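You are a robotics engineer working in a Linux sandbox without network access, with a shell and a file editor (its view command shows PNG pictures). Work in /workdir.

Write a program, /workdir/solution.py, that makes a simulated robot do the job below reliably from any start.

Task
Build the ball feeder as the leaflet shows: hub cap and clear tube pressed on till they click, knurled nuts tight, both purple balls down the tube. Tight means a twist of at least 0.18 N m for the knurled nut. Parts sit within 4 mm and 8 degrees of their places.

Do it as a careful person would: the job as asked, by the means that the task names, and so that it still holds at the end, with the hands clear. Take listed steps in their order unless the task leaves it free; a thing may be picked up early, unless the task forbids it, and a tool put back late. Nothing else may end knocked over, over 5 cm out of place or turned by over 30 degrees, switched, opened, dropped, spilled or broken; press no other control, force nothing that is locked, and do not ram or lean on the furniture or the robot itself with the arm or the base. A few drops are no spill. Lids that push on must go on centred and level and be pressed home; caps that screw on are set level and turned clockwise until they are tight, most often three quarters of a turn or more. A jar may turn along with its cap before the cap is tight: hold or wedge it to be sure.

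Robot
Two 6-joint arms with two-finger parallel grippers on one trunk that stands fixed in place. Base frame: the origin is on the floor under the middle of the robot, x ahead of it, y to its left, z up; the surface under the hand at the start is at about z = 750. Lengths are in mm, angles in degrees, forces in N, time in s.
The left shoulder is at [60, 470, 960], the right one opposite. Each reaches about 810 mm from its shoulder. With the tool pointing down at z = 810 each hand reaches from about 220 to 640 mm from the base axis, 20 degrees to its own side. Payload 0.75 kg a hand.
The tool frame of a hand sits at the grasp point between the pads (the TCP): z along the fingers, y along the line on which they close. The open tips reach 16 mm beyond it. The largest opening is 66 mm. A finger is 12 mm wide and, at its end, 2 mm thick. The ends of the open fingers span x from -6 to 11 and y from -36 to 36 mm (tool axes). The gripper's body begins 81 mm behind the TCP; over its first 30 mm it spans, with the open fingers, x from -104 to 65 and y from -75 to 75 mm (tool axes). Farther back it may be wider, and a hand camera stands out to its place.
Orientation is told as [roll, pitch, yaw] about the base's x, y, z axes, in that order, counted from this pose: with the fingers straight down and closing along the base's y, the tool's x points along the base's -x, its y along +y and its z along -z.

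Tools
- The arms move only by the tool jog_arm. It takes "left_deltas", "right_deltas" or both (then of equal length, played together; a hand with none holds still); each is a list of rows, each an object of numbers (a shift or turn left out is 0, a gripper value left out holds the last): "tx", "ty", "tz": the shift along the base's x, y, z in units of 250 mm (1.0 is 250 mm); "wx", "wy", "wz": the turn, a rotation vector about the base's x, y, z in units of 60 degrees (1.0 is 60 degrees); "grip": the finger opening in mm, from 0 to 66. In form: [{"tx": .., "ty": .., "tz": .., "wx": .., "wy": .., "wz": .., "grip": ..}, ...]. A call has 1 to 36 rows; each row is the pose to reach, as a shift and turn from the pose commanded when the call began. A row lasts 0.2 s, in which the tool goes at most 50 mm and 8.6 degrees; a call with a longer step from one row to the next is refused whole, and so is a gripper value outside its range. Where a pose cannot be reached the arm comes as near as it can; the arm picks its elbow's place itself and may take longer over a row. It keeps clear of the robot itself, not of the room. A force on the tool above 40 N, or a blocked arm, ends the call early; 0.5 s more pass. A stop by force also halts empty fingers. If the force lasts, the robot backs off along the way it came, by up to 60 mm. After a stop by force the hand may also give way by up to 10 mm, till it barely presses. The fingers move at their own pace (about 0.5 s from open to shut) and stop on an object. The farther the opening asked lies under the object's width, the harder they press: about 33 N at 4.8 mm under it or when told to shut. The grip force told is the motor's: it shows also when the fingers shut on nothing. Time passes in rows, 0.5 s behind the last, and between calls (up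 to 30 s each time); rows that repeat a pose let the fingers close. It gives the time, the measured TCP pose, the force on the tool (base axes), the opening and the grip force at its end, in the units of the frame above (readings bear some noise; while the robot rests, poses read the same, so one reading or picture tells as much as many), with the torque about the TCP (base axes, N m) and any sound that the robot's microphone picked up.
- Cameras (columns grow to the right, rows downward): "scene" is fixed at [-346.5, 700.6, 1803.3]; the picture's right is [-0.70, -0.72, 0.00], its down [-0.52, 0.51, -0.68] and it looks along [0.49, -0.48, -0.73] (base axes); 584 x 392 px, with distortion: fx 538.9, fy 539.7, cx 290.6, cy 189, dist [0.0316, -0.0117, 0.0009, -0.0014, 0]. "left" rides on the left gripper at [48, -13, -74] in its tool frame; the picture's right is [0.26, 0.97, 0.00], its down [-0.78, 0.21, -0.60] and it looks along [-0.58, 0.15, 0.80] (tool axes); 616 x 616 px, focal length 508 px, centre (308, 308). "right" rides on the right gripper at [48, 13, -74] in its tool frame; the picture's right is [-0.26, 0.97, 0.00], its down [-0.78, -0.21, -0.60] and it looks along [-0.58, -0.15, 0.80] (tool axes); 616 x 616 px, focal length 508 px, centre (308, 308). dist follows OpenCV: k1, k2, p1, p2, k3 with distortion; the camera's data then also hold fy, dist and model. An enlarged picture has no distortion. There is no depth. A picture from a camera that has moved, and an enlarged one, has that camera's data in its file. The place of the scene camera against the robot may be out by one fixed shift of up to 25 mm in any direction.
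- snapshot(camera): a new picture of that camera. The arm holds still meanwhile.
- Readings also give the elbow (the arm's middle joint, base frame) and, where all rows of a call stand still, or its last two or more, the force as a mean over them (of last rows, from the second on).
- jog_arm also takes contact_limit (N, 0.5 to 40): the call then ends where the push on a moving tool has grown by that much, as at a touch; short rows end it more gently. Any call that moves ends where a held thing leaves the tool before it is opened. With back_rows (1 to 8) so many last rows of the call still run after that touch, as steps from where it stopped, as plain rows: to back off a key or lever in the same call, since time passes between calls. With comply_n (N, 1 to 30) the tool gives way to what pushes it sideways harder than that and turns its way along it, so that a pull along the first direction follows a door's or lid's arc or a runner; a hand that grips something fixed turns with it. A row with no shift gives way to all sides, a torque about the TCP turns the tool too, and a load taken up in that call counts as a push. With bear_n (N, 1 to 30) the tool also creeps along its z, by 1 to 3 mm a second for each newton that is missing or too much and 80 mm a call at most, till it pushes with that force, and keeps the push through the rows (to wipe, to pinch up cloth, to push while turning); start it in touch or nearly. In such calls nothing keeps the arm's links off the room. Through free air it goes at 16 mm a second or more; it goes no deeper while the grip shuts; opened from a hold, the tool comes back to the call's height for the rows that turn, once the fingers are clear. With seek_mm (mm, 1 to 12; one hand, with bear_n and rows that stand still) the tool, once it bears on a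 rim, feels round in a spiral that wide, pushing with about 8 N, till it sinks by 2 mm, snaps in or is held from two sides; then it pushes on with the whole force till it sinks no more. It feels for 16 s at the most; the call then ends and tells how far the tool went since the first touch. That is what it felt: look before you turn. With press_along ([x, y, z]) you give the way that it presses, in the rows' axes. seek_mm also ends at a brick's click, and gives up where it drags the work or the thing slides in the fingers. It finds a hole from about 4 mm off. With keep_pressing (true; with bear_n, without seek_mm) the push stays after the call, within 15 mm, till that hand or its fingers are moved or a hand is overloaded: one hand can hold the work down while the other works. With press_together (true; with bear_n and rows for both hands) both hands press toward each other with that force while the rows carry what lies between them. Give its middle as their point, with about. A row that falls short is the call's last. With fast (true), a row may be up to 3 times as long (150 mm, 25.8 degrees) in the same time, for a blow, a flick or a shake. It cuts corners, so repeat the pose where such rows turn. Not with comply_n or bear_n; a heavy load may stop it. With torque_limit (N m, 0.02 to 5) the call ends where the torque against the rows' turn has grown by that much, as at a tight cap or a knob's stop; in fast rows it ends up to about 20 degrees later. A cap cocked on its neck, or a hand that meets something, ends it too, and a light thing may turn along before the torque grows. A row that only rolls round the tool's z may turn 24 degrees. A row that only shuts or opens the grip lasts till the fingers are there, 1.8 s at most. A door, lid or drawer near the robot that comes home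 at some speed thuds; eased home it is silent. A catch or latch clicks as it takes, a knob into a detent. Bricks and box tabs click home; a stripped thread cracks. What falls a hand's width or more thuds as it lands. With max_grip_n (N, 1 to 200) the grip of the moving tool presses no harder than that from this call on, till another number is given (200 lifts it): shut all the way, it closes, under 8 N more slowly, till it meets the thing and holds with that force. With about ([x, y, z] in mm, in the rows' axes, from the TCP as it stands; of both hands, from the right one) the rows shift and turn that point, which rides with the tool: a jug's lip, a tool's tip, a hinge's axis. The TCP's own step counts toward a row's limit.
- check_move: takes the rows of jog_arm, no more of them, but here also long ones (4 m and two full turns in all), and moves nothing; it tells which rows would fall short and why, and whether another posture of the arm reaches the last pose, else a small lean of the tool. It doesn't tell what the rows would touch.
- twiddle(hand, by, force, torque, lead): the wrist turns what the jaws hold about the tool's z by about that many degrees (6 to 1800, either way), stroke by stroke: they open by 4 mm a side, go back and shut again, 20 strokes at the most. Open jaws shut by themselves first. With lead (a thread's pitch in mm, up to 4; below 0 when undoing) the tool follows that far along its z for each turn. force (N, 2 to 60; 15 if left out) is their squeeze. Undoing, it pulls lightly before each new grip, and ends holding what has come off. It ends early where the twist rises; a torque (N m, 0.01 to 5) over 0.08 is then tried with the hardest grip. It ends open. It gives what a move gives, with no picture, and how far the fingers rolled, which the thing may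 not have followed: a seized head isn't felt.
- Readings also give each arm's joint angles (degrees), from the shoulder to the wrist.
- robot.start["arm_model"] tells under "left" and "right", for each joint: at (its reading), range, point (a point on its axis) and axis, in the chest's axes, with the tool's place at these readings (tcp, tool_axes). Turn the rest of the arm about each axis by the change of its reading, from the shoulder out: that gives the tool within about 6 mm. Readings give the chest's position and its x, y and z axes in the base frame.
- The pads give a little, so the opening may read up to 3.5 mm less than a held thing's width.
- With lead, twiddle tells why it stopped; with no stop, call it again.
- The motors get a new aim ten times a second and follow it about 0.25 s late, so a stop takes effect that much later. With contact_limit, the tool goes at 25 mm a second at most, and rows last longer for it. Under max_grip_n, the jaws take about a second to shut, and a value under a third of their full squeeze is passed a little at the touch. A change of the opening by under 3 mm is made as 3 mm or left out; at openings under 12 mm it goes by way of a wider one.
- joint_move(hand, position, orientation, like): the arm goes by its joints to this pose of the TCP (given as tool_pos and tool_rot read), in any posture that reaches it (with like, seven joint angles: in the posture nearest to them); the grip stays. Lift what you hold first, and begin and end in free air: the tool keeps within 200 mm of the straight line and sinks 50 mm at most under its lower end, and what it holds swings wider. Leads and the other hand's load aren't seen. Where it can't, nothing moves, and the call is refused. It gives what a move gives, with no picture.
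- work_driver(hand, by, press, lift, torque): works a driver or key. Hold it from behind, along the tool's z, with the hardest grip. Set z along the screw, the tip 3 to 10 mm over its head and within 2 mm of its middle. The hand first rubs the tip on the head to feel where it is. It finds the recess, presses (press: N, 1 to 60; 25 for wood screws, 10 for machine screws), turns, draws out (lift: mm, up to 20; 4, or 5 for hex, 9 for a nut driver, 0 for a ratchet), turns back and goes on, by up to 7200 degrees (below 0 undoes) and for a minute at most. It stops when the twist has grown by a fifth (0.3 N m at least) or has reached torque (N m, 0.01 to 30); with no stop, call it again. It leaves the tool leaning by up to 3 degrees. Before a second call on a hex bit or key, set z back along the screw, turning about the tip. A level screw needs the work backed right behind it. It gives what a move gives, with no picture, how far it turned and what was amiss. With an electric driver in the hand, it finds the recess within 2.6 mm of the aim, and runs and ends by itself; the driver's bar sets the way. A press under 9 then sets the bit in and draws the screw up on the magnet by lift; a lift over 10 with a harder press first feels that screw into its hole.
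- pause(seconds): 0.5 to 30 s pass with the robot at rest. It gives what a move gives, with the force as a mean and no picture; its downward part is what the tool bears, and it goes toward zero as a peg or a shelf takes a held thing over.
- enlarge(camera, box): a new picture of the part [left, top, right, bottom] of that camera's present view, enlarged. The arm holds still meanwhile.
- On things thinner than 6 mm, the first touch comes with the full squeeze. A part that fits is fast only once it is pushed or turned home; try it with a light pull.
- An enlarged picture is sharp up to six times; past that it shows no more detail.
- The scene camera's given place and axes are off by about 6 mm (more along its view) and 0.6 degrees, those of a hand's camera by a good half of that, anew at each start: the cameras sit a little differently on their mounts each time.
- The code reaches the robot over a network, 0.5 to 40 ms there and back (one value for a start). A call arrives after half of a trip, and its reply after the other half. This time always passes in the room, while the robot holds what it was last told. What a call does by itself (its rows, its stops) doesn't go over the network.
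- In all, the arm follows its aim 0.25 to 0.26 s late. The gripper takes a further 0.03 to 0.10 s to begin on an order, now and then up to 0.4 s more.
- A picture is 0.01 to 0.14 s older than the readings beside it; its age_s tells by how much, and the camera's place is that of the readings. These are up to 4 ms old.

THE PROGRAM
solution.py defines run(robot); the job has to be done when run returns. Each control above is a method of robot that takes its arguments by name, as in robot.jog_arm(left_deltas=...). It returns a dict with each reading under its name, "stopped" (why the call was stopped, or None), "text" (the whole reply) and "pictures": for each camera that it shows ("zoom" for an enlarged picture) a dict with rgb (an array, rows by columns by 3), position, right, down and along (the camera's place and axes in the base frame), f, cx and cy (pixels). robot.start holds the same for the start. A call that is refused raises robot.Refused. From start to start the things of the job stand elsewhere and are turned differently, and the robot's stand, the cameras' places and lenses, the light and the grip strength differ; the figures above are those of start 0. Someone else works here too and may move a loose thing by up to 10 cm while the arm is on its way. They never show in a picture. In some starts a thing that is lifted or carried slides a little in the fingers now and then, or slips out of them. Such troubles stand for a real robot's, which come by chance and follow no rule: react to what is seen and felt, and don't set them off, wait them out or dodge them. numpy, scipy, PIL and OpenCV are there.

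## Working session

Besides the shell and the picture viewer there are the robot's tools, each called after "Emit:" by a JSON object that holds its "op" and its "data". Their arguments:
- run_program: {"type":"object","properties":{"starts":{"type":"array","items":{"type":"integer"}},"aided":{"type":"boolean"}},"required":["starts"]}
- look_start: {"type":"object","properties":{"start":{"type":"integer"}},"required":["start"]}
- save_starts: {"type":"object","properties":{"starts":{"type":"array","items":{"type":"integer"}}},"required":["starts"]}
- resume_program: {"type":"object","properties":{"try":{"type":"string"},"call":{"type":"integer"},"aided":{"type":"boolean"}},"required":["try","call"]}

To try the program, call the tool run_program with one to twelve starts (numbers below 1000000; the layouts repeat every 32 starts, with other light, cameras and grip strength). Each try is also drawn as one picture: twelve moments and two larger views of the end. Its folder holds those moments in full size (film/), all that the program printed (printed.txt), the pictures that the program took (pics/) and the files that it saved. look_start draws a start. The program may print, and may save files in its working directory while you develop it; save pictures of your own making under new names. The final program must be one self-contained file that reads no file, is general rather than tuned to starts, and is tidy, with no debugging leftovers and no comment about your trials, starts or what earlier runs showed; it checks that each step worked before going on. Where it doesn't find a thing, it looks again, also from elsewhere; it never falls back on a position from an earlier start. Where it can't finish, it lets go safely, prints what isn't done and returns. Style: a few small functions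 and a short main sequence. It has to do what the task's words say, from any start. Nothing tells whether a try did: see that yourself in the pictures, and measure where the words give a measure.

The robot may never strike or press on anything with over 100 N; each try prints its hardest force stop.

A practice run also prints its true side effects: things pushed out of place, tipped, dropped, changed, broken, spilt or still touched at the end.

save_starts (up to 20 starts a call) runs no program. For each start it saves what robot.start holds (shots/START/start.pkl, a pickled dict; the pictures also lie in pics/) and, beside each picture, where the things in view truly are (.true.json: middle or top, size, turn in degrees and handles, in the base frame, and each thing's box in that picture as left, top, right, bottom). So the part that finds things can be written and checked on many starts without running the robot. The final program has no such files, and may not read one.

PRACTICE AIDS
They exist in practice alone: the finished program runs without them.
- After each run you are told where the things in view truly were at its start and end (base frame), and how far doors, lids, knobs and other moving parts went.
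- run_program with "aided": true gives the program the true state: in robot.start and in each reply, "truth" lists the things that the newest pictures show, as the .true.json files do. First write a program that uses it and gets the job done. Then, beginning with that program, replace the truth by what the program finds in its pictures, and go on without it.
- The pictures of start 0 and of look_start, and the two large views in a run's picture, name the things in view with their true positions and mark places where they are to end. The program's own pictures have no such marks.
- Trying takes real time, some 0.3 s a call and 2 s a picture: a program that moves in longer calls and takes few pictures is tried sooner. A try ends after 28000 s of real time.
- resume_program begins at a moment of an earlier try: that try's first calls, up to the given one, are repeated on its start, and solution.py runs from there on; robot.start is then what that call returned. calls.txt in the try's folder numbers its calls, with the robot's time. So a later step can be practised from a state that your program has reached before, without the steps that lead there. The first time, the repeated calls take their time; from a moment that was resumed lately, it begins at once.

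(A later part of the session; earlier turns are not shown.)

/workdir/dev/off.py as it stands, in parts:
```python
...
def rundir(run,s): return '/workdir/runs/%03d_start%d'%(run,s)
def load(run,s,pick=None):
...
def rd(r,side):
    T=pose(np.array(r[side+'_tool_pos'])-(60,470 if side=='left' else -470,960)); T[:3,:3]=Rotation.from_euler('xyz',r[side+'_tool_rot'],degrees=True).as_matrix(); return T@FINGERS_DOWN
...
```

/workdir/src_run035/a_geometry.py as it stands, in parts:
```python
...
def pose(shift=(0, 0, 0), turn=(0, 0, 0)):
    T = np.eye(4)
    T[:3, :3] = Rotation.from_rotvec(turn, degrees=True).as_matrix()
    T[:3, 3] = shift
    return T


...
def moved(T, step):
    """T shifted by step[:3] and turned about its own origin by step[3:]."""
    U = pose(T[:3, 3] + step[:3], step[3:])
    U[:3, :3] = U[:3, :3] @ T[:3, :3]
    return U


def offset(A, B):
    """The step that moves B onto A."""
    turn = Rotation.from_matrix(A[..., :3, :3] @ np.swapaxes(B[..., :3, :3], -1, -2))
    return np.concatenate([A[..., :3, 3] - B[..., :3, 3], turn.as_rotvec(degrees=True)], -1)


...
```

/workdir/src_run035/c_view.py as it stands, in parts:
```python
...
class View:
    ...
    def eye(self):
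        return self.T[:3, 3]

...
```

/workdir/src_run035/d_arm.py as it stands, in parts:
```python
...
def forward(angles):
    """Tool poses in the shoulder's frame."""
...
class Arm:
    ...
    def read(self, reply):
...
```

Emit:
{"op": "run_program", "data": {"starts": [47,45,42,39,46,52], "aided": true}}

```text
start 47: the program ran to its end; ended at 1288 s after 685 calls; force stops 0; side effects: none; picture: runs/035_start47/film.png
truly, at the start (base frame, mm): servo middle [393.0, 46.0, 795.0], turned 26.0 degrees; ball chute middle [283.0, 20.0, 771.0], turned 91.0 degrees; shelf plate middle [425.0, -360.0, 767.0], turned -90.0 degrees; pocket wheel middle [415.0, 139.0, 772.0], turned -111.0 degrees; tube bridge middle [257.0, -222.0, 774.0], turned -87.0 degrees; purple ball middle [223.0, 337.0, 759.0], turned -12.0 degrees; purple ball middle [274.0, 199.0, 766.0], turned 73.0 degrees; knurled nut middle [275.0, -107.0, 764.0], turned -122.0 degrees; knurled nut middle [376.0, -257.0, 764.0], turned -65.0 degrees; hub cap middle [216.0, -48.0, 764.0], turned -28.0 degrees; clear tube middle [256.0, -419.0, 770.0], turned 13.0 degrees; feeder base middle [390.0, -140.0, 807.0], turned -90.0 degrees; green work board middle [340.0, -140.0, 757.0], turned -90.0 degrees; ball feeder leaflet middle [572.0, -170.0, 883.0], turned -90.0 degrees; carrying handle middle [627.0, 192.0, 793.0], turned to 0.0 degrees (shut 0.0, open 90.0); left arrow key middle [661.0, 203.0, 854.0], slid to -0.0 (shut 0.0, open 2.0)
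truly, at the end (base frame, mm): servo middle [391.0, -128.0, 813.0], turned -90.0 degrees; ball chute middle [369.0, -175.0, 789.0], turned -90.0 degrees; shelf plate middle [423.0, -138.0, 810.0], turned 89.0 degrees; pocket wheel middle [391.0, -138.0, 829.0], turned -180.0 degrees; tube bridge middle [423.0, -138.0, 830.0], turned -91.0 degrees; purple ball middle [423.0, -138.0, 841.0], turned 169.0 degrees; knurled nut middle [423.0, -76.0, 848.0], turned -124.0 degrees; knurled nut middle [422.0, -200.0, 848.0], turned -144.0 degrees; hub cap middle [391.0, -138.0, 851.0], turned 103.0 degrees; clear tube middle [423.0, -138.0, 867.0], turned 149.0 degrees; ctrl key middle [565.0, 340.0, 854.0], slid to -0.0 (shut 0.0, open 2.0); left shift key middle [588.0, 346.0, 854.0], slid to -0.0 (shut 0.0, open 2.0); fn key middle [577.0, 323.0, 854.0], slid to -0.0 (shut 0.0, open 2.0); caps key middle [604.0, 363.0, 854.0], slid to -0.0 (shut 0.0, open 2.0); alt key middle [589.0, 306.0, 854.0], slid to -0.0 (shut 0.0, open 2.0); tab key middle [622.0, 377.0, 854.0], slid to -0.0 (shut 0.0, open 2.0)
truly, parts that move: carrying handle turns from 0 (shut) to 90 (open) degrees: 0 at the start, 0 to 0 on the way, 0 at the end; left arrow key slides from 0 (shut) to 2 (open) mm: -0 at the start, -0 to -0 on the way, -0 at the end; fn key slides from 0 (shut) to 2 (open) mm: -0 at the start, -0 to -0 on the way, -0 at the end; ctrl key slides from 0 (shut) to 2 (open) mm: -0 at the start, -0 to -0 on the way, -0 at the end; alt key slides from 0 (shut) to 2 (open) mm: -0 at the start, -0 to -0 on the way, -0 at the end; left shift key slides from 0 (shut) to 2 (open) mm: -0 at the start, -0 to -0 on the way, -0 at the end; Z key slides from 0 (shut) to 2 (open) mm: -0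 at the start, -0 to -0 on the way, -0 at the end; caps key slides from 0 (shut) to 2 (open) mm: -0 at the start, -0 to -0 on the way, -0 at the end
The ball feeder is built.

start 45: the program ran to its end; ended at 1356 s after 766 calls; force stops 0; side effects: none; picture: runs/035_start45/film.png
truly, at the start (base frame, mm): servo middle [473.0, 88.0, 795.0], turned -63.0 degrees; ball chute middle [329.0, -90.0, 771.0], turned 73.0 degrees; shelf plate middle [475.0, -310.0, 767.0], turned -90.0 degrees; pocket wheel middle [457.0, 201.0, 772.0], turned 51.0 degrees; tube bridge middle [402.0, -310.0, 774.0], turned -90.0 degrees; purple ball middle [283.0, -15.0, 766.0], turned -126.0 degrees; purple ball middle [287.0, 213.0, 766.0], turned 12.0 degrees; knurled nut middle [336.0, -163.0, 764.0], turned 118.0 degrees; knurled nut middle [339.0, -220.0, 764.0], turned 37.0 degrees; hub cap middle [278.0, 26.0, 764.0], turned 136.0 degrees; clear tube middle [281.0, -215.0, 770.0], turned -9.0 degrees; green work board middle [390.0, -90.0, 757.0], turned -90.0 degrees; feeder base middle [440.0, -90.0, 807.0], turned -90.0 degrees; ball feeder leaflet middle [622.0, -120.0, 883.0], turned -90.0 degrees; craft stick middle [545.0, -500.0, 751.0], turned -78.0 degrees; ball dish middle [595.0, -600.0, 768.0], turned -90.0 degrees
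truly, at the end (base frame, mm): servo middle [440.0, -74.0, 813.0], turned -89.0 degrees; ball chute middle [419.0, -122.0, 789.0], turned -89.0 degrees; shelf plate middle [472.0, -84.0, 810.0], turned -89.0 degrees; pocket wheel middle [441.0, -84.0, 829.0], turned -87.0 degrees; tube bridge middle [472.0, -83.0, 830.0], turned -89.0 degrees; purple ball middle [472.0, -84.0, 841.0], turned 135.0 degrees; purple ball middle [474.0, -81.0, 822.0], turned 174.0 degrees; knurled nut middle [471.0, -22.0, 848.0], turned 85.0 degrees; knurled nut middle [474.0, -145.0, 848.0], turned 32.0 degrees; hub cap middle [441.0, -84.0, 851.0], turned -80.0 degrees; clear tube middle [472.0, -83.0, 867.0], turned 166.0 degrees; ctrl key middle [615.0, 390.0, 854.0], slid to -0.0 (shut 0.0, open 2.0); fn key middle [627.0, 373.0, 854.0], slid to -0.0 (shut 0.0, open 2.0); left shift key middle [638.0, 396.0, 854.0], slid to -0.0 (shut 0.0, open 2.0); alt key middle [639.0, 356.0, 854.0], slid to -0.0 (shut 0.0, open 2.0); caps key middle [655.0, 412.0, 854.0], slid to -0.0 (shut 0.0, open 2.0)
truly, parts that move: ctrl key slides from 0 (shut) to 2 (open) mm: -0 at the start, -0 to -0 on the way, -0 at the end; fn key slides from 0 (shut) to 2 (open) mm: -0 at the start, -0 to -0 on the way, -0 at the end; alt key slides from 0 (shut) to 2 (open) mm: -0 at the start, -0 to -0 on the way, -0 at the end; left shift key slides from 0 (shut) to 2 (open) mm: -0 at the start, -0 to -0 on the way, -0 at the end; Z key slides from 0 (shut) to 2 (open) mm: -0 at the start, -0 to -0 on the way, -0 at the end; caps key slides from 0 (shut) to 2 (open) mm: -0 at the start, -0 to -0 on the way, -0 at the end; carrying handle turns from 0 (shut) to 90 (open) degrees: 0 at the start, 0 to 0 on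 the way, 0 at the end; space key slides from 0 (shut) to 2 (open) mm: -0 at the start, -0 to -0 on the way, -0 at the end
The ball feeder is built.

start 42: the program ran to its end; ended at 1751 s after 1047 calls; force stops 0; side effects: none; picture: runs/035_start42/film.png
truly, at the start (base frame, mm): servo middle [572.0, 57.0, 795.0], turned -5.0 degrees; ball chute middle [469.0, 91.0, 771.0], turned -133.0 degrees; shelf plate middle [575.0, -310.0, 767.0], turned -90.0 degrees; pocket wheel middle [566.0, 210.0, 772.0], turned -20.0 degrees; tube bridge middle [477.0, -264.0, 774.0], turned -48.0 degrees; purple ball middle [385.0, 205.0, 766.0], turned -95.0 degrees; purple ball middle [484.0, 157.0, 766.0], turned 162.0 degrees; knurled nut middle [371.0, -362.0, 764.0], turned 160.0 degrees; knurled nut middle [463.0, -422.0, 764.0], turned -4.0 degrees; hub cap middle [398.0, 268.0, 759.0], turned -6.0 degrees; clear tube middle [379.0, -115.0, 770.0], turned 2.0 degrees; green work board middle [490.0, -90.0, 757.0], turned -90.0 degrees; feeder base middle [540.0, -90.0, 807.0], turned -90.0 degrees; ball feeder leaflet middle [722.0, -120.0, 883.0], turned -90.0 degrees
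truly, at the end (base frame, mm): servo middle [534.0, -57.0, 813.0], turned -102.0 degrees; ball chute middle [503.0, -98.0, 789.0], turned -102.0 degrees; shelf plate middle [563.0, -75.0, 810.0], turned -102.0 degrees; pocket wheel middle [532.0, -67.0, 829.0], turned -12.0 degrees; tube bridge middle [563.0, -73.0, 830.0], turned -102.0 degrees; purple ball middle [562.0, -73.0, 841.0], turned -9.0 degrees; knurled nut middle [576.0, -13.0, 848.0], turned -31.0 degrees; knurled nut middle [550.0, -134.0, 848.0], turned -126.0 degrees; hub cap middle [532.0, -67.0, 851.0], turned 114.0 degrees; clear tube middle [563.0, -73.0, 867.0], turned -97.0 degrees; ctrl key middle [715.0, 390.0, 854.0], slid to -0.0 (shut 0.0, open 2.0); fn key middle [727.0, 373.0, 854.0], slid to -0.0 (shut 0.0, open 2.0); alt key middle [739.0, 356.0, 854.0], slid to -0.0 (shut 0.0, open 2.0); craft stick middle [645.0, -500.0, 751.0], turned -78.0 degrees; X key middle [763.0, 360.0, 854.0], slid to -0.0 (shut 0.0, open 2.0); pencil middle [630.0, 540.0, 754.0], turned -70.0 degrees
truly, parts that move: carrying handle turns from 0 (shut) to 90 (open) degrees: 0 at the start, 0 to 0 on the way, 0 at the end; space key slides from 0 (shut) to 2 (open) mm: -0 at the start, -0 to -0 on the way, -0 at the end; ctrl key slides from 0 (shut) to 2 (open) mm: -0 at the start, -0 to -0 on the way, -0 at the end; fn key slides from 0 (shut) to 2 (open) mm: -0 at the start, -0 to -0 on the way, -0 at the end; alt key slides from 0 (shut) to 2 (open) mm: -0 at the start, -0 to -0 on the way, -0 at the end; X key slides from 0 (shut) to 2 (open) mm: -0 at the start, -0 to -0 on the way, -0 at the end; left shift key slides from 0 (shut) to 2 (open) mm: -0 at the start, -0 to -0 on the way, -0 at the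 end; Z key slides from 0 (shut) to 2 (open) mm: -0 at the start, -0 to -0 on the way, -0 at the end
chute: the chute does not sit in its place
The ball feeder is built.

start 39: the program ran to its end; ended at 1358 s after 730 calls; force stops 0; side effects: none; picture: runs/035_start39/film.png
truly, at the start (base frame, mm): servo middle [370.0, -25.0, 795.0], turned 176.0 degrees; ball chute middle [347.0, -310.0, 771.0], turned -76.0 degrees; shelf plate middle [425.0, -360.0, 767.0], turned -90.0 degrees; pocket wheel middle [423.0, 183.0, 772.0], turned 162.0 degrees; tube bridge middle [343.0, -475.0, 771.0], turned 104.0 degrees; purple ball middle [300.0, -171.0, 766.0], turned 10.0 degrees; purple ball middle [240.0, 163.0, 766.0], turned -116.0 degrees; knurled nut middle [216.0, -439.0, 764.0], turned 43.0 degrees; knurled nut middle [343.0, -260.0, 764.0], turned -168.0 degrees; hub cap middle [261.0, -456.0, 764.0], turned 94.0 degrees; clear tube middle [267.0, -24.0, 770.0], turned -28.0 degrees; green work board middle [340.0, -140.0, 757.0], turned -90.0 degrees; feeder base middle [390.0, -140.0, 807.0], turned -90.0 degrees; craft stick middle [495.0, -550.0, 751.0], turned -78.0 degrees; ball feeder leaflet middle [572.0, -170.0, 883.0], turned -90.0 degrees; green ball middle [540.0, -637.0, 769.0], turned 90.0 degrees
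truly, at the end (base frame, mm): ball chute middle [371.0, -175.0, 789.0], turned -91.0 degrees; shelf plate middle [425.0, -139.0, 810.0], turned 90.0 degrees; pocket wheel middle [393.0, -139.0, 829.0], turned 89.0 degrees; tube bridge middle [425.0, -139.0, 830.0], turned -90.0 degrees; purple ball middle [425.0, -140.0, 841.0], turned -53.0 degrees; purple ball middle [425.0, -138.0, 822.0], turned 21.0 degrees; knurled nut middle [425.0, -200.0, 848.0], turned 136.0 degrees; knurled nut middle [426.0, -76.0, 848.0], turned -45.0 degrees; hub cap middle [393.0, -139.0, 851.0], turned 51.0 degrees; clear tube middle [425.0, -139.0, 867.0], turned -46.0 degrees; craft stick middle [495.0, -550.0, 751.0], turned -78.0 degrees; pencil middle [480.0, 490.0, 754.0], turned -70.0 degrees; ball feeder leaflet middle [572.0, -170.0, 883.0], turned -90.0 degrees; green ball middle [540.0, -637.0, 769.0], turned 90.0 degrees; yellow ball middle [532.0, -655.0, 769.0], turned -90.0 degrees; blue ball middle [558.0, -645.0, 769.0], turned 90.0 degrees
truly, parts that move: carrying handle turns from 0 (shut) to 90 (open) degrees: 0 at the start, 0 to 0 on the way, 0 at the end; ctrl key slides from 0 (shut) to 2 (open) mm: -0 at the start, -0 to -0 on the way, -0 at the end; fn key slides from 0 (shut) to 2 (open) mm: -0 at the start, -0 to -0 on the way, -0 at the end; alt key slides from 0 (shut) to 2 (open) mm: -0 at the start, -0 to -0 on the way, -0 at the end; left shift key slides from 0 (shut) to 2 (open) mm: -0 at the start, -0 to -0 on the way, -0 at the end; Z key slides from 0 (shut) to 2 (open) mm: -0 at the start, -0 to -0 on the way, -0 at the end; space key slides from 0 (shut) to 2 (open) mm: -0 at the start, -0 to -0 on the way, -0 at the end; esc key slides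 from 0 (shut) to 2 (open) mm: -0 at the start, -0 to -0 on the way, -0 at the end
The ball feeder is built.

start 46: the program ran to its end; ended at 1756 s after 934 calls; force stops 0; side effects: none; picture: runs/035_start46/film.png
truly, at the start (base frame, mm): servo middle [370.0, 130.0, 795.0], turned 29.0 degrees; ball chute middle [248.0, 115.0, 771.0], turned -22.0 degrees; shelf plate middle [425.0, -210.0, 767.0], turned -90.0 degrees; pocket wheel middle [365.0, 289.0, 772.0], turned 28.0 degrees; tube bridge middle [352.0, -210.0, 774.0], turned -90.0 degrees; purple ball middle [273.0, 12.0, 766.0], turned -46.0 degrees; purple ball middle [241.0, 228.0, 766.0], turned -108.0 degrees; knurled nut middle [252.0, -132.0, 764.0], turned -127.0 degrees; knurled nut middle [237.0, -193.0, 764.0], turned -79.0 degrees; hub cap middle [227.0, 364.0, 759.0], turned 170.0 degrees; clear tube middle [416.0, -317.0, 770.0], turned -9.0 degrees; feeder base middle [390.0, 10.0, 807.0], turned -90.0 degrees; green work board middle [340.0, 10.0, 757.0], turned -90.0 degrees; ball feeder leaflet middle [572.0, -20.0, 883.0], turned -90.0 degrees; craft stick middle [495.0, -400.0, 751.0], turned -78.0 degrees; ball dish middle [545.0, -500.0, 768.0], turned -90.0 degrees
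truly, at the end (base frame, mm): servo middle [396.0, 19.0, 813.0], turned -92.0 degrees; ball chute middle [373.0, -27.0, 789.0], turned -92.0 degrees; shelf plate middle [428.0, 9.0, 810.0], turned -92.0 degrees; pocket wheel middle [396.0, 8.0, 829.0], turned 178.0 degrees; tube bridge middle [428.0, 9.0, 830.0], turned -91.0 degrees; purple ball middle [428.0, 9.0, 841.0], turned -94.0 degrees; knurled nut middle [430.0, 70.0, 848.0], turned 107.0 degrees; knurled nut middle [427.0, -54.0, 848.0], turned 126.0 degrees; hub cap middle [396.0, 9.0, 851.0], turned 2.0 degrees; clear tube middle [428.0, 9.0, 867.0], turned -47.0 degrees; ctrl key middle [565.0, 490.0, 854.0], slid to -0.0 (shut 0.0, open 2.0); space key middle [625.0, 404.0, 854.0], slid to -0.0 (shut 0.0, open 2.0); B key middle [642.0, 419.0, 854.0], slid to -0.0 (shut 0.0, open 2.0); F key middle [646.0, 453.0, 854.0], slid to -0.0 (shut 0.0, open 2.0); N key middle [652.0, 406.0, 854.0], slid to -0.0 (shut 0.0, open 2.0); G key middle [656.0, 439.0, 854.0], slid to -0.0 (shut 0.0, open 2.0)
truly, parts that move: ctrl key slides from 0 (shut) to 2 (open) mm: -0 at the start, -0 to -0 on the way, -0 at the end; fn key slides from 0 (shut) to 2 (open) mm: -0 at the start, -0 to -0 on the way, -0 at the end; alt key slides from 0 (shut) to 2 (open) mm: -0 at the start, -0 to -0 on the way, -0 at the end; left shift key slides from 0 (shut) to 2 (open) mm: -0 at the start, -0 to -0 on the way, -0 at the end; Z key slides from 0 (shut) to 2 (open) mm: -0 at the start, -0 to -0 on the way, -0 at the end; space key slides from 0 (shut) to 2 (open) mm: -0 at the start, -0 to -0 on the way, -0 at the end; carrying handle turns from 0 (shut) to 90 (open) degrees: 0 at the start, 0 to 0 on the way, 0 at the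 end; B key slides from 0 (shut) to 2 (open) mm: -0 at the start, -0 to -0 on the way, -0 at the end
shelf: the shelf does not go in
The ball feeder is built.

start 52: the program ran to its end; ended at 1282 s after 693 calls; force stops 0; side effects: none; picture: runs/035_start52/film.png
truly, at the start (base frame, mm): servo middle [220.0, 116.0, 795.0], turned 103.0 degrees; ball chute middle [388.0, -148.0, 771.0], turned -87.0 degrees; shelf plate middle [425.0, -260.0, 767.0], turned -90.0 degrees; pocket wheel middle [371.0, 227.0, 772.0], turned 112.0 degrees; tube bridge middle [291.0, -367.0, 771.0], turned -114.0 degrees; purple ball middle [238.0, -89.0, 766.0], turned -135.0 degrees; purple ball middle [264.0, 105.0, 766.0], turned 180.0 degrees; knurled nut middle [414.0, -368.0, 764.0], turned 177.0 degrees; knurled nut middle [220.0, -259.0, 764.0], turned 42.0 degrees; hub cap middle [255.0, 20.0, 764.0], turned -104.0 degrees; clear tube middle [377.0, -231.0, 770.0], turned 3.0 degrees; green work board middle [340.0, -40.0, 757.0], turned -90.0 degrees; feeder base middle [390.0, -40.0, 807.0], turned -90.0 degrees; craft stick middle [495.0, -450.0, 751.0], turned -78.0 degrees; ball feeder leaflet middle [572.0, -70.0, 883.0], turned -90.0 degrees; green ball middle [540.0, -537.0, 769.0], turned 90.0 degrees
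truly, at the end (base frame, mm): servo middle [397.0, -33.0, 813.0], turned -91.0 degrees; ball chute middle [374.0, -79.0, 789.0], turned -91.0 degrees; shelf plate middle [429.0, -43.0, 810.0], turned 89.0 degrees; pocket wheel middle [397.0, -43.0, 829.0], turned 179.0 degrees; tube bridge middle [429.0, -43.0, 830.0], turned 89.0 degrees; purple ball middle [429.0, -44.0, 841.0], turned 41.0 degrees; purple ball middle [429.0, -42.0, 822.0], turned 68.0 degrees; knurled nut middle [428.0, -106.0, 848.0], turned -171.0 degrees; knurled nut middle [431.0, 18.0, 848.0], turned -172.0 degrees; hub cap middle [397.0, -43.0, 851.0], turned -16.0 degrees; clear tube middle [429.0, -43.0, 867.0], turned 133.0 degrees; ctrl key middle [565.0, 440.0, 854.0], slid to -0.0 (shut 0.0, open 2.0); fn key middle [577.0, 423.0, 854.0], slid to -0.0 (shut 0.0, open 2.0); alt key middle [589.0, 406.0, 854.0], slid to -0.0 (shut 0.0, open 2.0); space key middle [625.0, 355.0, 854.0], slid to -0.0 (shut 0.0, open 2.0); craft stick middle [495.0, -450.0, 751.0], turned -78.0 degrees
truly, parts that move: ctrl key slides from 0 (shut) to 2 (open) mm: -0 at the start, -0 to -0 on the way, -0 at the end; fn key slides from 0 (shut) to 2 (open) mm: -0 at the start, -0 to -0 on the way, -0 at the end; alt key slides from 0 (shut) to 2 (open) mm: -0 at the start, -0 to -0 on the way, -0 at the end; left shift key slides from 0 (shut) to 2 (open) mm: -0 at the start, -0 to -0 on the way, -0 at the end; Z key slides from 0 (shut) to 2 (open) mm: -0 at the start, -0 to -0 on the way, -0 at the end; space key slides from 0 (shut) to 2 (open) mm: -0 at the start, -0 to -0 on the way, -0 at the end; carrying handle turns from 0 (shut) to 90 (open) degrees: 0 at the start, 0 to 0 on the way, 0 at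 the end; right shift key slides from 0 (shut) to 2 (open) mm: -0 at the start, -0 to -0 on the way, -0 at the end
The ball feeder is built.
```

```bash
cd /workdir; python3 dev/over.py 35 | cut -c1-260 | head -150
```

```text
--- start 39 [' 730 1358.2 cpu 131.049839281']
servo@36  in0.2 rv.52/.83 | chute@62  r in-1.6 rv.93/.92 | shelf@100  rrr in0.2 rv.86/.97 | wheel@187  in0.4 rv.82/.94 | cap@220  in1.1 p rv.90/.91 | bridge@249  in-0.8 rv.85/.85 | nut@286  in-0.4 rv.76/.82 | tighten@312 right tilt 0 sweep 170 ...........R....
--- start 42 ['1047 1750.5 cpu 154.206214958']
servo@36   in-0.4 rv.58/.74 | chute@92   in0.7 rv.91/.54 rv.86/.50 !!the chute does not sit in its place | chute@161  in-0.6 rv.85/.85 | shelf@194  in0.1 rv.79/.97 | wheel@234  in-0.5 rv.84/.89 | cap@264  in0.7 pp rv.86/.87 | bridge@297  in-0.4 rv.80/.77 | nut
--- start 45 [' 766 1355.6 cpu 106.786902412']
servo@36  in0.0 rv.51/.83 rv.57/.82 | chute@72  in-0.7 rv.91/.89 | shelf@101  in-0.3 rv.87/.99 | wheel@141  in-0.6 rv.83/.69 | cap@173  in0.8 pp rv.91/.93 | bridge@203  in-0.2 rv.86/.83 | nut@247  in-0.5 rv.75/.82 | tighten@274 right tilt 20 sweep 110 ........
--- start 46 [' 934 1756.2 cpu 174.76559720999998']
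servo@34  in-0.2 rv.57/.78 | chute@64   r in0.4 rv.83/.81 | shelf@123  rrrrrrrrrrrr !!the shelf does not go in | shelf@368  in-0.0 rv.85/.98 | wheel@406  in0.7 rv.79/.72 | cap@437  in0.8 pp rv.83/.84 | bridge@466  in0.4 rv.85/.82 | nut@507  in-0.8 rv.70/.67 | 
--- start 47 [' 685 1288.0 cpu 103.511129663']
servo@36  in0.5 rv.45/.80 | chute@70  rr in0.1 rv.84/.83 | shelf@118  r in0.9 rv.86/.00 | wheel@176  in-0.4 rv.90/.87 | cap@213  in0.8 pp rv.90/.96 | bridge@241  in-0.1 rv.83/.77 | nut@278  in-1.0 rv.74/.82 | tighten@307 right tilt 0 sweep 170 ..R..........R..
--- start 52 [' 693 1282.3 cpu 116.431831121']
servo@34  in0.1 rv.54/.71 | chute@63  r in0.4 rv.85/.62 | shelf@105  r in-0.2 rv.87/.98 | wheel@155  in-0.1 rv.85/.80 | cap@184  in-0.0 p rv.91/.95 | bridge@217  in0.1 rv.87/.85 | nut@252  in-0.4 rv.79/.78 | tighten@282 left tilt 10 sweep 130 .................
```

```bash
cd /workdir; awk '/===== shelf/{f=1} /===== wheel/{f=0} f' runs/035_start46/log.txt | grep -v "  other [-0-9.]*  \|look\|line_up" | cut -c1-150 | head -150
```

```text
 123  265.3 ===== shelf
 127  270.9 search shelf 0.93 [  35.  -220.     8.6] 0 |
 127  270.9 plan shelf cost 3.3 [('right', [54.0, 0.0, -0.5], 'tilts', [25, 25], array([32.,  0., 51.]))]
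 129  274.4    track 0.77 [ 0.06 -0.07 -0.1  -0.11  0.21  0.04]
 131  276.1    track 0.87 [ 0.09  0.18 -0.22 -0.12  0.15  0.  ]
 135  283.1    closed 39.1 30.0 moved [ 0.38  0.41  0.38 -0.2   0.11 -0.  ]
 138  288.6    hold 0.63 [-0.01 -0.04  0.61 -0.14  0.12 -0.19] gap 39.1
 140  290.4    hold 0.63 [-0.01 -0.05  0.62 -0.14  0.12 -0.19] gap 39.1
 145  303.8    lower [-0.4   0.41 12.74] led 0.0 [1.9 2.7 0.9]
 146  305.3    lower [-0.33 -0.51 -3.18] led -1.2 [2.2 1.9 1.3]
 147  305.3    hold 0.61 [ 0.01 -0.03  0.57 -0.15  0.24 -0.17] gap 39.1
 147  305.3    ends 41 left -3.2 [-2.86 -3.06]
 147  305.3    lower [-0.39  0.71  6.96] led -1.0 [2.2 1.9 1.3]
 148  307.0    lower [0.1  0.28 0.82] led 1.8 [0.6 0.9 1.9]
 149  308.1    lower [-0.09  0.11 -1.99] led 3.0 [0.7 0.8 2.7]
 150  308.1    hold 0.60 [ 0.1  -0.01  0.4  -0.14  2.19 -0.18] gap 39.1
 150  308.1    ends 31 left -2.0 [ 1.92 -1.88]
 150  308.1    lower [0.03 1.27 8.46] led 3.3 [0.7 0.8 2.7]
 151  309.8    lower [-0.37 -0.27 -3.35] led 1.9 [0.4 1.1 1.5]
 152  309.8    hold 0.52 [ 0.62  0.08  0.61 -0.05  2.98 -0.03] gap 39.1
 152  309.8    other 0.62 CHANGED 0.05 0.36000000000000004 [ 0.19 -0.01  0.13 -0.12  5.82 -0.15]
 152  309.8    ends 21 left -3.4 [ 7.8 -3.9]
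 154  313.0    RIM [ 0.3   0.4  26.67 -0.11  0.12 -0.18] (0, 0)
 157  316.9    hold 0.65 [ 0.03  0.05 -0.   -0.08 -0.06 -0.08] gap 39.1
 160  326.0    lower [-0.48  0.14 11.74] led 0.0 [-1.3 -0.3  0.5]
 161  327.5    lower [-0.51  0.37 -2.08] led -0.1 [-0.8 -1.1  1.7]
 162  327.5    hold 0.64 [ 0.02  0.06 -0.04 -0.07 -0.06 -0.05] gap 39.1
 162  327.5    ends 41 left -2.1 [-2.06 -1.93]
 162  327.5    lower [-0.47  1.19  8.05] led 0.0 [-0.8 -1.1  1.7]
 163  329.2    lower [0.42 0.58 1.76] led 3.8 [-0.3 -1.2  3.2]
 164  330.4    lower [1.07 0.87 1.29] led 7.3 [-1.1 -4.6 11.2]
 165  330.4    hold 0.64 [-0.03  0.08 -0.09 -0.05  0.67 -0.01] gap 39.1
 165  330.4    ends 31 left 1.3 [1.68 1.74]
 165  330.4    lower [ 1.19  1.91 11.73] led 7.6 [-1.1 -4.6 11.2]
 166  330.4    hold 0.63 [-0.05  0.08 -0.09 -0.05  0.68  0.  ] gap 39.1
 166  330.4    ends 21 left 11.7 [11.67 11.75]
 168  333.5    RIM [ 0.56  0.9  32.54  0.04  0.12 -0.22] (0, 0)
 171  336.9    hold 0.66 [ 0.02  0.08 -0.13 -0.05  0.61 -0.03] gap 39.1
 175  350.8    lower [ 0.04 -0.37  9.51] led 0.0 [1.2 2.2 1. ]
 176  352.2    lower [0.69 0.64 5.93] led 7.9 [-1.8 -3.1  4.7]
 177  353.5    lower [ 0.19  0.27 -6.41] led 3.5 [1.  0.2 1.4]
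 178  353.5    hold 0.64 [-0.01  0.09 -0.17 -0.03  1.38  0.  ] gap 39.1
 178  353.5    ends 41 left -6.4 [-4.74 -6.2 ]
 178  353.5    lower [0.37 1.   3.94] led 3.8 [1.  0.2 1.4]
 179  355.0    lower [ 0.08  0.28 -1.24] led 4.5 [-1.2 -1.2  2.3]
 180  355.0    hold 0.65 [ 0.02  0.1  -0.26 -0.02  2.05  0.  ] gap 39.1
 180  355.0    ends 31 left -1.2 [ 1.63 -1.1 ]
 180  355.0    lower [0.23 1.19 9.16] led 4.9 [-1.2 -1.2  2.3]
 181  356.7    lower [ 0.81 -0.07 -1.58] led 5.3 [1.  0.3 2.2]
 182  356.7    hold 0.53 [ 0.27  0.24 -0.05  0.19  4.21  0.2 ] gap 39.1
 182  356.7    other 0.64 CHANGED 0.05 0.36000000000000004 [-0.    0.12 -0.52  0.05  7.33  0.06]
 182  356.7    ends 21 left -1.6 [11.95 -2.15]
 184  359.9    RIM [ 0.82  0.71 32.24  0.1   0.16  0.05] (0, 0)
 190  371.7    base [ 0.19 -0.04 -0.  ] at [ 0.37  0.19 -0.02] met 0.81
 193  379.0    hold 0.70 [ 0.13  0.03 -0.21 -0.02  0.02 -0.  ] gap 39.1
 195  380.7    hold 0.71 [ 0.13  0.03 -0.23 -0.02  0.06 -0.01] gap 39.1
 199  394.8    lower [-0.1   0.24 10.05] led 0.0 [-0.6 -0.8  1.3]
 200  396.2    lower [-0.62 -0.26 -0.68] led 1.3 [0.2 0.9 0.5]
 201  396.2    hold 0.69 [ 0.03  0.03 -0.16 -0.04  0.04 -0.01] gap 39.1
 201  396.2    ends 41 left -0.7 [-0.82 -0.29]
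 201  396.2    lower [-0.71  0.87  9.65] led 1.7 [0.2 0.9 0.5]
 202  397.8    lower [-0.55 -0.68 -1.54] led 2.1 [1.7 0.7 1.2]
 203  397.8    hold 0.69 [-0.    0.02 -0.12 -0.05  0.06 -0.02] gap 39.1
 203  397.8    ends 31 left -1.5 [-2.08 -1.4 ]
 203  397.8    lower [-0.45  0.32  8.53] led 2.2 [1.7 0.7 1.2]
 204  399.5    lower [-0.53 -0.53 -3.19] led 1.0 [0.2 0.2 1.2]
 205  399.5    hold 0.68 [ 0.04  0.03 -0.16 -0.03  0.07 -0.  ] gap 39.1
 205  399.5    ends 21 left -3.2 [-3.46 -3.06]
 205  399.5    lower [-0.37  0.32  6.9 ] led 1.1 [0.2 0.2 1.2]
 206  401.1    lower [0.3  0.13 2.5 ] led 5.6 [ 0.8 -0.1  5.1]
 207  402.3    lower [0.64 0.51 2.31] led 9.9 [-1.6 -4.2 10.6]
 208  402.3    hold 0.67 [ 0.04  0.05 -0.17 -0.04  0.07 -0.02] gap 39.1
 208  402.3    ends 11 left 2.3 [0.88 2.89]
 210  404.9    RIM [ 0.12  0.76 15.61  0.19  0.23  0.1 ] (0, 0)
 213  409.1    hold 0.70 [ 0.1   0.03 -0.21 -0.03 -0.04 -0.01] gap 39.1
 217  422.8    lower [-0.12  0.23 11.2 ] led 0.0 [-1.2 -0.9  0.5]
 218  424.3    lower [0.29 1.35 5.72] led 7.7 [-1.5 -3.9  9.6]
 219  424.3    hold 0.69 [ 0.12  0.06 -0.31  0.    0.66  0.  ] gap 39.1
 219  424.3    ends 41 left 5.7 [6.2  6.24]
 221  427.1    RIM [ 0.59  1.19 47.58  0.04 -0.05 -0.31] (0.9, 0)
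 224  430.8    hold 0.71 [ 0.1   0.05 -0.3  -0.01  0.67 -0.01] gap 39.1
 230  452.3    lower [ 0.56  0.17 12.57] led 0.0 [-1.1 -1.3  0.9]
 231  453.8    lower [ 0.14 -0.12 -0.78] led 1.2 [0.6 0.4 1.4]
 232  453.8    hold 0.69 [ 0.04  0.05 -0.28 -0.01  0.6   0.01] gap 39.1
 232  453.8    ends 41 left -0.8 [-1.24 -0.51]
 232  453.8    lower [0.19 0.74 9.42] led 1.4 [0.6 0.4 1.4]
 233  455.5    lower [0.9  0.25 1.52] led 4.9 [-0.8 -3.3  5.9]
 234  456.7    lower [1.34 0.34 1.43] led 8.8 [-3.1 -5.6  9.9]
 235  457.8    lower [1.36 0.73 1.35] led 12.7 [-4.8 -9.4 13.2]
 236  457.8    hold 0.71 [-0.08  0.09 -0.3   0.01  1.8   0.02] gap 39.1
 236  457.8    ends 31 left 1.3 [1.95 1.72]
 236  457.8    lower [ 1.31  1.93 11.75] led 13.0 [-4.8 -9.4 13.2]
 237  457.8    hold 0.72 [-0.14  0.1  -0.28  0.    1.81  0.02] gap 39.1
 237  457.8    ends 21 left 11.7 [11.97 11.78]
 239  461.0    RIM [ 0.85  0.98 32.96 -0.11 -0.08 -0.07] (-0.5, 0.8)
 242  464.9    hold 0.70 [-0.01  0.08 -0.36  0.01  1.67  0.02] gap 39.1
 250  493.7    lower [-0.06  0.94 13.42] led 0.0 [ 0.5 -0.3  1.7]
 251  495.3    lower [-0.37  0.66 -1.03] led 1.0 [0.9 0.6 2.1]
 252  495.3    hold 0.70 [-0.06  0.09 -0.36  0.02  1.66  0.04] gap 39.1
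 252  495.3    ends 41 left -1.0 [-1.57 -1.07]
 252  495.3    lower [0.15 1.43 8.88] led 0.8 [0.9 0.6 2.1]
 253  496.9    lower [-0.21  0.83  1.78] led 4.6 [0.3 0.6 5.4]
 254  498.1    lower [-0.    0.98 -3.64] led 3.2 [1.9 1.7 2.7]
 255  498.1    hold 0.65 [-0.05  0.14 -0.38  0.12  3.92  0.14] gap 39.1
 255  498.1    other 0.72 CHANGED 0.05 0.36000000000000004 [ 0.05  0.1  -0.68 -0.    4.85  0.05]
 255  498.1    ends 31 left -3.6 [ 1.93 -3.96]
 255  498.1    lower [0.01 1.94 6.67] led 3.1 [1.9 1.7 2.7]
 256  499.7    lower [-0.15  0.94 -1.64] led 3.4 [1.4 0.3 3.5]
 257  499.7    hold 0.71 [-0.12  0.01 -0.19 -0.05  3.88 -0.01] gap 39.1
 257  499.7    ends 21 left -1.6 [11.65 -2.46]
 259  503.0    RIM [-0.24  0.82 31.6  -0.3  -0.33  0.1 ] (-0.5, -0.8)
 265  514.8    base [0.36 0.48 0.08] at [0.73 0.67 0.06] met 0.81
 268  522.2    hold 0.70 [-0.05 -0.01 -0.18 -0.11  3.28 -0.11] gap 39.1
 270  523.8    hold 0.69 [-0.06 -0.01 -0.17 -0.11  3.27 -0.1 ] gap 39.1
 272  530.0    lower [ 0.3   0.29 12.15] led 0.0 [1.6 0.  1.1]
 273  531.6    lower [-0.61 -0.4  -1.52] led 0.5 [1.2 0.2 1.1]
 274  531.6    hold 0.73 [-0.09 -0.02 -0.15 -0.12  3.21 -0.09] gap 39.1
 274  531.6    ends 41 left -1.5 [-1.28 -0.93]
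 274  531.6    lower [-0.18  0.58  9.03] led 1.0 [1.2 0.2 1.1]
 275  533.2    lower [-0.75  0.14 -3.07] led -0.0 [-0.4  0.1  0.8]
 276  533.2    hold 0.73 [-0.09 -0.02 -0.14 -0.12  3.2  -0.08] gap 39.1
 276  533.2    ends 31 left -3.1 [-3.13 -3.02]
 276  533.2    lower [-0.58  1.    6.97] led 0.0 [-0.4  0.1  0.8]
 277  534.9    lower [0.14 0.15 1.28] led 3.3 [ 0.7 -0.2  3.4]
 278  536.1    lower [0.47 0.43 1.2 ] led 7.2 [-1.8 -3.9  8.4]
 279  537.2    lower [0.9  0.71 1.1 ] led 11.1 [-3.5 -6.7 11.7]
 280  537.2    hold 0.69 [-0.09 -0.01 -0.13 -0.12  3.19 -0.1 ] gap 39.1
 280  537.2    ends 21 left 1.1 [-0.2   1.99]
 280  537.2    lower [ 0.75  1.87 11.74] led 11.8 [-3.5 -6.7 11.7]
 281  537.2    hold 0.68 [-0.11 -0.02 -0.12 -0.13  3.15 -0.09] gap 39.1
 281  537.2    ends 11 left 11.7 [ 9.7  11.99]
 283  540.5    RIM [-0.12  0.33 22.47  0.28 -0.13  0.14] (0, 0)
 286  544.6    hold 0.69 [-0.07 -0.02 -0.17 -0.12  3.18 -0.11] gap 39.1
 292  566.0    lower [ 0.25  0.15 11.49] led 0.0 [-0.2 -0.9  1. ]
 293  567.6    lower [-0.08  0.78  6.09] led 8.1 [-3.3 -6.5  8.7]
 294  567.6    hold 0.61 [ 0.03  0.   -0.15 -0.02  2.83  0.01] gap 39.1
 294  567.6    other 0.69 CHANGED 0.05 0.36000000000000004 [-0.07 -0.01 -0.22 -0.11  3.68 -0.08]
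 294  567.6    ends 41 left 6.1 [6.46 6.48]
 296  570.2    RIM [-0.99  1.68 47.7   0.21 -0.37  0.39] (1.1, 1.1)
 299  573.5    hold 0.70 [-0.    0.01 -0.03 -0.04  0.14 -0.01] gap 39.1
 305  594.7    lower [-0.68 -0.07 11.33] led 0.0 [-0.3  0.2  0.8]
 306  596.2    lower [ 0.11 -0.48 -1.54] led 0.5 [0.5 0.6 0.9]
 307  596.2    hold 0.69 [-0.    0.01 -0.05 -0.04  0.46  0.  ] gap 39.1
 307  596.2    ends 41 left -1.5 [-0.88 -1.15]
 307  596.2    lower [0.27 0.55 8.88] led 0.9 [0.5 0.6 0.9]
 308  597.9    lower [ 0.27 -0.57 -0.47] led 2.4 [1.6 1.9 2.6]
 309  597.9    hold 0.75 [-0.03  0.02 -0.08 -0.04  1.51 -0.01] gap 39.1
 309  597.9    ends 31 left -0.5 [ 1.72 -0.54]
 309  597.9    lower [0.33 0.63 9.72] led 2.4 [1.6 1.9 2.6]
 310  599.6    lower [ 1.32 -0.54  1.96] led 6.4 [ 0.6 -3.   6.5]
```

```bash
cd /workdir; sed -n '/^ *19[3-9] /p;/^ *20[0-9] /p' runs/035_start46/log.txt | grep -v "  other [-0-9.]*  " | cut -c1-150; sed -n 198,208p runs/035_start46/calls.txt | cut -c1-300; cat dev/hook.py
```

```text
 193  379.0    look [ 0.08 -0.    0.65 -0.14  0.    0.02]
 193  379.0    hold 0.70 [ 0.13  0.03 -0.21 -0.02  0.02 -0.  ] gap 39.1
 195  380.7    look [ 0.21 -0.22  0.39 -0.06 -0.03 -0.01]
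 195  380.7    hold 0.71 [ 0.13  0.03 -0.23 -0.02  0.06 -0.01] gap 39.1
 196  383.4    line_up 2.67 [1.4  2.26 0.95] [ 0.16 -0.15 -0.01]
 197  387.1    line_up 1.69 [-1.32 -0.04 -1.62] [-0.36  0.21  0.29]
 198  390.9    line_up 1.63 [-0.64  1.47  0.06] [-0.07  0.32  0.06]
 199  394.8    line_up 0.30 [ 0.11 -0.25  0.98] [-0.03 -0.33 -0.05]
 199  394.8    lower [-0.1   0.24 10.05] led 0.0 [-0.6 -0.8  1.3]
 200  396.2    lower [-0.62 -0.26 -0.68] led 1.3 [0.2 0.9 0.5]
 201  396.2    look [-0.08 -0.29  0.11 -0.03 -0.03  0.  ]
 201  396.2    hold 0.69 [ 0.03  0.03 -0.16 -0.04  0.04 -0.01] gap 39.1
 201  396.2    ends 41 left -0.7 [-0.82 -0.29]
 201  396.2    lower [-0.71  0.87  9.65] led 1.7 [0.2 0.9 0.5]
 202  397.8    lower [-0.55 -0.68 -1.54] led 2.1 [1.7 0.7 1.2]
 203  397.8    look [-0.41 -0.09 -0.09  0.05 -0.06 -0.03]
 203  397.8    hold 0.69 [-0.    0.02 -0.12 -0.05  0.06 -0.02] gap 39.1
 203  397.8    ends 31 left -1.5 [-2.08 -1.4 ]
 203  397.8    lower [-0.45  0.32  8.53] led 2.2 [1.7 0.7 1.2]
 204  399.5    lower [-0.53 -0.53 -3.19] led 1.0 [0.2 0.2 1.2]
 205  399.5    look [-0.47 -0.1  -0.1   0.04 -0.06 -0.03]
 205  399.5    hold 0.68 [ 0.04  0.03 -0.16 -0.03  0.07 -0.  ] gap 39.1
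 205  399.5    ends 21 left -3.2 [-3.46 -3.06]
 205  399.5    lower [-0.37  0.32  6.9 ] led 1.1 [0.2 0.2 1.2]
 206  401.1    lower [0.3  0.13 2.5 ] led 5.6 [ 0.8 -0.1  5.1]
 207  402.3    lower [0.64 0.51 2.31] led 9.9 [-1.6 -4.2 10.6]
 208  402.3    look [-0.47 -0.25 -0.22  0.05 -0.06 -0.04]
 208  402.3    hold 0.67 [ 0.04  0.05 -0.17 -0.04  0.07 -0.02] gap 39.1
 208  402.3    ends 11 left 2.3 [0.88 2.89]
198 390.9 s jog_arm
199 394.8 s jog_arm
200 396.2 s jog_arm
201 396.2 s snapshot
202 397.8 s jog_arm
203 397.8 s snapshot
204 399.5 s jog_arm
205 399.5 s snapshot
206 401.1 s jog_arm
207 402.3 s jog_arm
208 402.3 s snapshot


# ================= development hook (not part of the final program)
import pickle as _pk, time as _tm, traceback as _tb, os as _os
np.set_printoptions(precision=2, suppress=True, linewidth=220)
_LOG = open('log.txt', 'w'); _REC = dict(views=[], calls=[], notes=[]); _N = [0, 0.]
_B = [None]; _TRUTH = {}
def say(*a):
    if str(a[0]) == 'bench': _B[0] = a[1]; return
    print('%4d %6.1f' % tuple(_N), *a, file=_LOG, flush=True)
    if str(a[0]) == '=====': _REC.setdefault('states', []).append((_N[0], _state()))
_KEPT = [None]
def _keep(x): _KEPT[0] = x; return ''
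def _state():
    b = _B[0]
    return _pk.dumps(dict(base=b.base, more={k: v for k, v in b.__dict__.items() if k not in ('robot', 'parts', 'arms', 'base', 'busy')}, busy=b.arms.index(b.busy), parts=[{k: v for k, v in p.__dict__.items() if k not in ('kind', 'host', 'seat', 'entry')} for p in b.parts], arms=[{**{k: v for k, v in a.__dict__.items() if k not in ('robot', 'reply', 'held')}, 'held': b.parts.index(a.held) if a.held else None} for a in b.arms]))
class _Spy:
    def __init__(s, r): s._r = r; s.start = r.start; s.Refused = r.Refused
    def __getattr__(s, name):
        def call(**kw):
            _N[0] += 1
            t = _tm.time(); r = getattr(s._r, name)(**kw); _REC['notes'].append((_N[0], name, _tm.time() - t, r.get('time_s', _N[1]) - _N[1])); _N[1] = r.get('time_s', _N[1])
            _REC['calls'].append((_N[0], name, kw, {k: v for k, v in r.items() if k != 'pictures'}))
            extra = [l for l in r['text'].split('\n') if 'out of reach' in l or not l.startswith(('left', 'right', 'chest', 'time_s', 'taken', 'truth'))]
            if extra or r['stopped']: say('   ', name, {k: v for k, v in kw.items() if 'deltas' not in k}, '|', ' | '.join(extra))
            return r
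        return call
_place = Arm.place
def _place2(arm, view):
    _place(arm, view)
    if not hasattr(view, 'rec'): view.rec = dict(n=_N[0], side=arm.side, f=view.f, centre=view.centre, given=view.given, angles=view.angles, gap=arm.gap); _REC['views'].append(view.rec)
    if _B[0]: view.rec.update(base=_B[0].base, parts=[(p.T, p.hold) for p in _B[0].parts], held=arm.held and _B[0].parts.index(arm.held))
    view.rec.update(T=view.T, fingers=[T for s, T in view.fingers], tone=view.mat_tone, tool=arm.tool(view.angles))
Arm.place = _place2
_run = run
def run(robot):
    t0 = _tm.process_time()
    try: _run(_Spy(robot))
    except Exception: say(_tb.format_exc()); print(_tb.format_exc()[-500:])
    finally:
        say('cpu', _tm.process_time() - t0); _pk.dump(_REC, open('rec.pkl', 'wb'))
```

```bash
cd /workdir; export OMP_NUM_THREADS=1; cat > dev/t50.py <<'E'
exec(open('/workdir/dev/off.py').read())
for run,s in ((35,46),(35,39),(35,47),(35,42),(35,45),(35,52)):
    rec=pickle.load(open(rundir(run,s)+'/rec.pkl','rb'))
    C={c[0]:c for c in rec['calls']}
    D={'left':[],'right':[]}
    for v in rec['views']:
        c=C.get(v['n']-1)
        if c and c[1]=='jog_arm':
            T=rd(c[3],v['side']); U=forward(v['angles'])
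            d=inv(T)@U; D[v['side']].append(offset(d,np.eye(4)))
            if s==46 and 193<=v['n']<=208: print(v['n'],offset(U,T),list(C[v['n']][3].keys())[:8])
    for k in D: print(s,k,np.median(D[k],0),np.std(D[k],0))
E
python3 dev/t50.py
```

```text
193 [-0.03  0.77  0.41  0.07  0.02 -0.04] ['stopped', 'text', 'taken', 'truth']
195 [ 0.13  0.76  0.58  0.03 -0.02 -0.02] ['stopped', 'text', 'taken', 'truth']
201 [-0.09  1.04  0.33  0.11 -0.01 -0.06] ['stopped', 'text', 'taken', 'truth']
203 [ 0.11  0.95  0.07  0.1  -0.02 -0.06] ['stopped', 'text', 'taken', 'truth']
205 [ 0.2   0.9   0.09  0.11 -0.03 -0.06] ['stopped', 'text', 'taken', 'truth']
208 [ 0.09  1.09  0.38  0.07 -0.04 -0.03] ['stopped', 'text', 'taken', 'truth']
46 left [-0.19  0.09 -0.3   0.02 -0.01 -0.02] [0.29 0.24 0.2  0.05 0.05 0.04]
46 right [-0.63 -0.2   0.2   0.05 -0.06  0.02] [0.34 0.28 0.21 0.05 0.04 0.03]
39 left [-0.08 -0.08  0.18 -0.05  0.08  0.04] [0.29 0.19 0.22 0.05 0.06 0.04]
39 right [ 0.08 -0.29  0.02  0.02  0.04 -0.04] [0.21 0.25 0.17 0.06 0.07 0.03]
47 left [-0.33  0.13  0.19 -0.03  0.05  0.04] [0.28 0.25 0.22 0.04 0.03 0.03]
47 right [-0.1   0.23 -0.01 -0.04  0.03  0.04] [0.24 0.23 0.16 0.04 0.03 0.03]
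42 left [-0.03 -0.11 -0.05 -0.02 -0.07 -0.06] [0.31 0.24 0.14 0.05 0.04 0.03]
42 right [-0.31  0.17 -0.07 -0.03 -0.04 -0.01] [0.2  0.23 0.16 0.04 0.03 0.03]
45 left [-0.31 -0.1  -0.25  0.05  0.01  0.02] [0.4  0.37 0.21 0.07 0.05 0.03]
45 right [-0.15  0.01 -0.06 -0.06 -0.08 -0.04] [0.24 0.21 0.15 0.05 0.06 0.03]
52 left [-0.1   0.17 -0.06 -0.03 -0.04  0.03] [0.3  0.29 0.16 0.05 0.04 0.03]
52 right [-0.01 -0.24 -0.06 -0.02  0.05  0.02] [0.23 0.24 0.19 0.06 0.05 0.03]
```

```bash
cd /workdir; export OMP_NUM_THREADS=1; cat > dev/t50.py <<'E'
exec(open('/workdir/dev/off.py').read())
for run,s in ((35,46),(35,39),(35,47),(35,42),(35,45),(35,52)):
    rec=pickle.load(open(rundir(run,s)+'/rec.pkl','rb'))
    C={c[0]:c for c in rec['calls']}
    for side in ('left','right'):
        A=[];G=[];N=[]
        for v in rec['views']:
            c=C.get(v['n']-1)
            if c and c[1]=='jog_arm' and v['side']==side:
                A.append(pose((60,470 if side=='left' else -470,960))@rd(c[3],side)); G.append(v['given']); N.append(v['n'])
        A,G=np.array(A),np.array(G); m0=inv(A[0])@G[0]
        def res(x,k=1):
            U=A@pose(x[:3],x[3:6])@m0
            U=np.array([moved(u,x[6:12]*k) for u in U])
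            return (offset(U,G)*(1,1,1,3,3,3)).ravel()
        r0=least_squares(res,np.zeros(12),loss='soft_l1',f_scale=.1,args=(0,)); r=least_squares(res,np.zeros(12),loss='soft_l1',f_scale=.1)
        e=r.fun.reshape(-1,6)/(1,1,1,3,3,3); e0=r0.fun.reshape(-1,6)/(1,1,1,3,3,3)
        print(s,side,len(A),'base off',r.x[6:],'res',e.std(0),'max',np.abs(e).max(0),'without',e0.std(0)[:3])
E
python3 dev/t50.py
```

```text
46 left 82 base off [ 0.24 -0.26  1.03  0.05  0.04  0.01] res [0.16 0.15 0.16 0.03 0.04 0.04] max [0.34 0.4  0.41 0.06 0.12 0.12] without [0.25 0.26 0.21]
46 right 138 base off [-0.2   0.28  0.39  0.04  0.04  0.03] res [0.15 0.16 0.17 0.03 0.03 0.03] max [0.4  0.5  0.49 0.07 0.07 0.07] without [0.22 0.23 0.18]
39 left 25 base off [ 0.16 -0.21  0.85  0.04 -0.08 -0.  ] res [0.18 0.14 0.14 0.03 0.04 0.03] max [0.56 0.36 0.36 0.05 0.09 0.05] without [0.26 0.22 0.17]
39 right 141 base off [-0.07  0.2   0.24  0.04 -0.08 -0.01] res [0.15 0.17 0.16 0.03 0.03 0.03] max [0.4  0.56 0.55 0.07 0.06 0.07] without [0.15 0.19 0.16]
47 left 29 base off [ 0.1   0.21  0.83 -0.01 -0.02 -0.02] res [0.19 0.13 0.22 0.04 0.03 0.03] max [0.54 0.29 1.03 0.13 0.06 0.08] without [0.32 0.17 0.23]
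47 right 128 base off [-0.18 -0.15  0.42 -0.02 -0.01 -0.02] res [0.15 0.17 0.15 0.03 0.03 0.03] max [0.43 0.59 0.35 0.07 0.07 0.08] without [0.16 0.18 0.15]
42 left 53 base off [ 0.12  0.25  0.8   0.    0.05 -0.05] res [0.17 0.15 0.14 0.03 0.03 0.03] max [0.48 0.44 0.36 0.06 0.06 0.09] without [0.26 0.25 0.18]
42 right 171 base off [-0.14 -0.22  0.33  0.    0.03 -0.01] res [0.16 0.15 0.16 0.03 0.03 0.03] max [0.5  0.41 0.51 0.08 0.08 0.07] without [0.17 0.19 0.17]
45 left 27 base off [-0.34 -0.2   1.05  0.    0.09 -0.04] res [0.19 0.13 0.16 0.03 0.03 0.03] max [0.36 0.25 0.43 0.08 0.07 0.06] without [0.3  0.35 0.14]
45 right 143 base off [ 0.26  0.09  0.41  0.01  0.07 -0.03] res [0.15 0.17 0.14 0.03 0.03 0.03] max [0.39 0.62 0.32 0.06 0.08 0.07] without [0.19 0.2  0.15]
52 left 52 base off [ 0.11 -0.35  1.08 -0.06 -0.02 -0.03] res [0.16 0.15 0.16 0.03 0.03 0.03] max [0.51 0.36 0.52 0.06 0.06 0.06] without [0.28 0.21 0.17]
52 right 108 base off [-0.06  0.33  0.34 -0.07 -0.02 -0.02] res [0.14 0.17 0.16 0.03 0.03 0.03] max [0.39 0.42 0.44 0.06 0.07 0.06] without [0.15 0.19 0.16]
```

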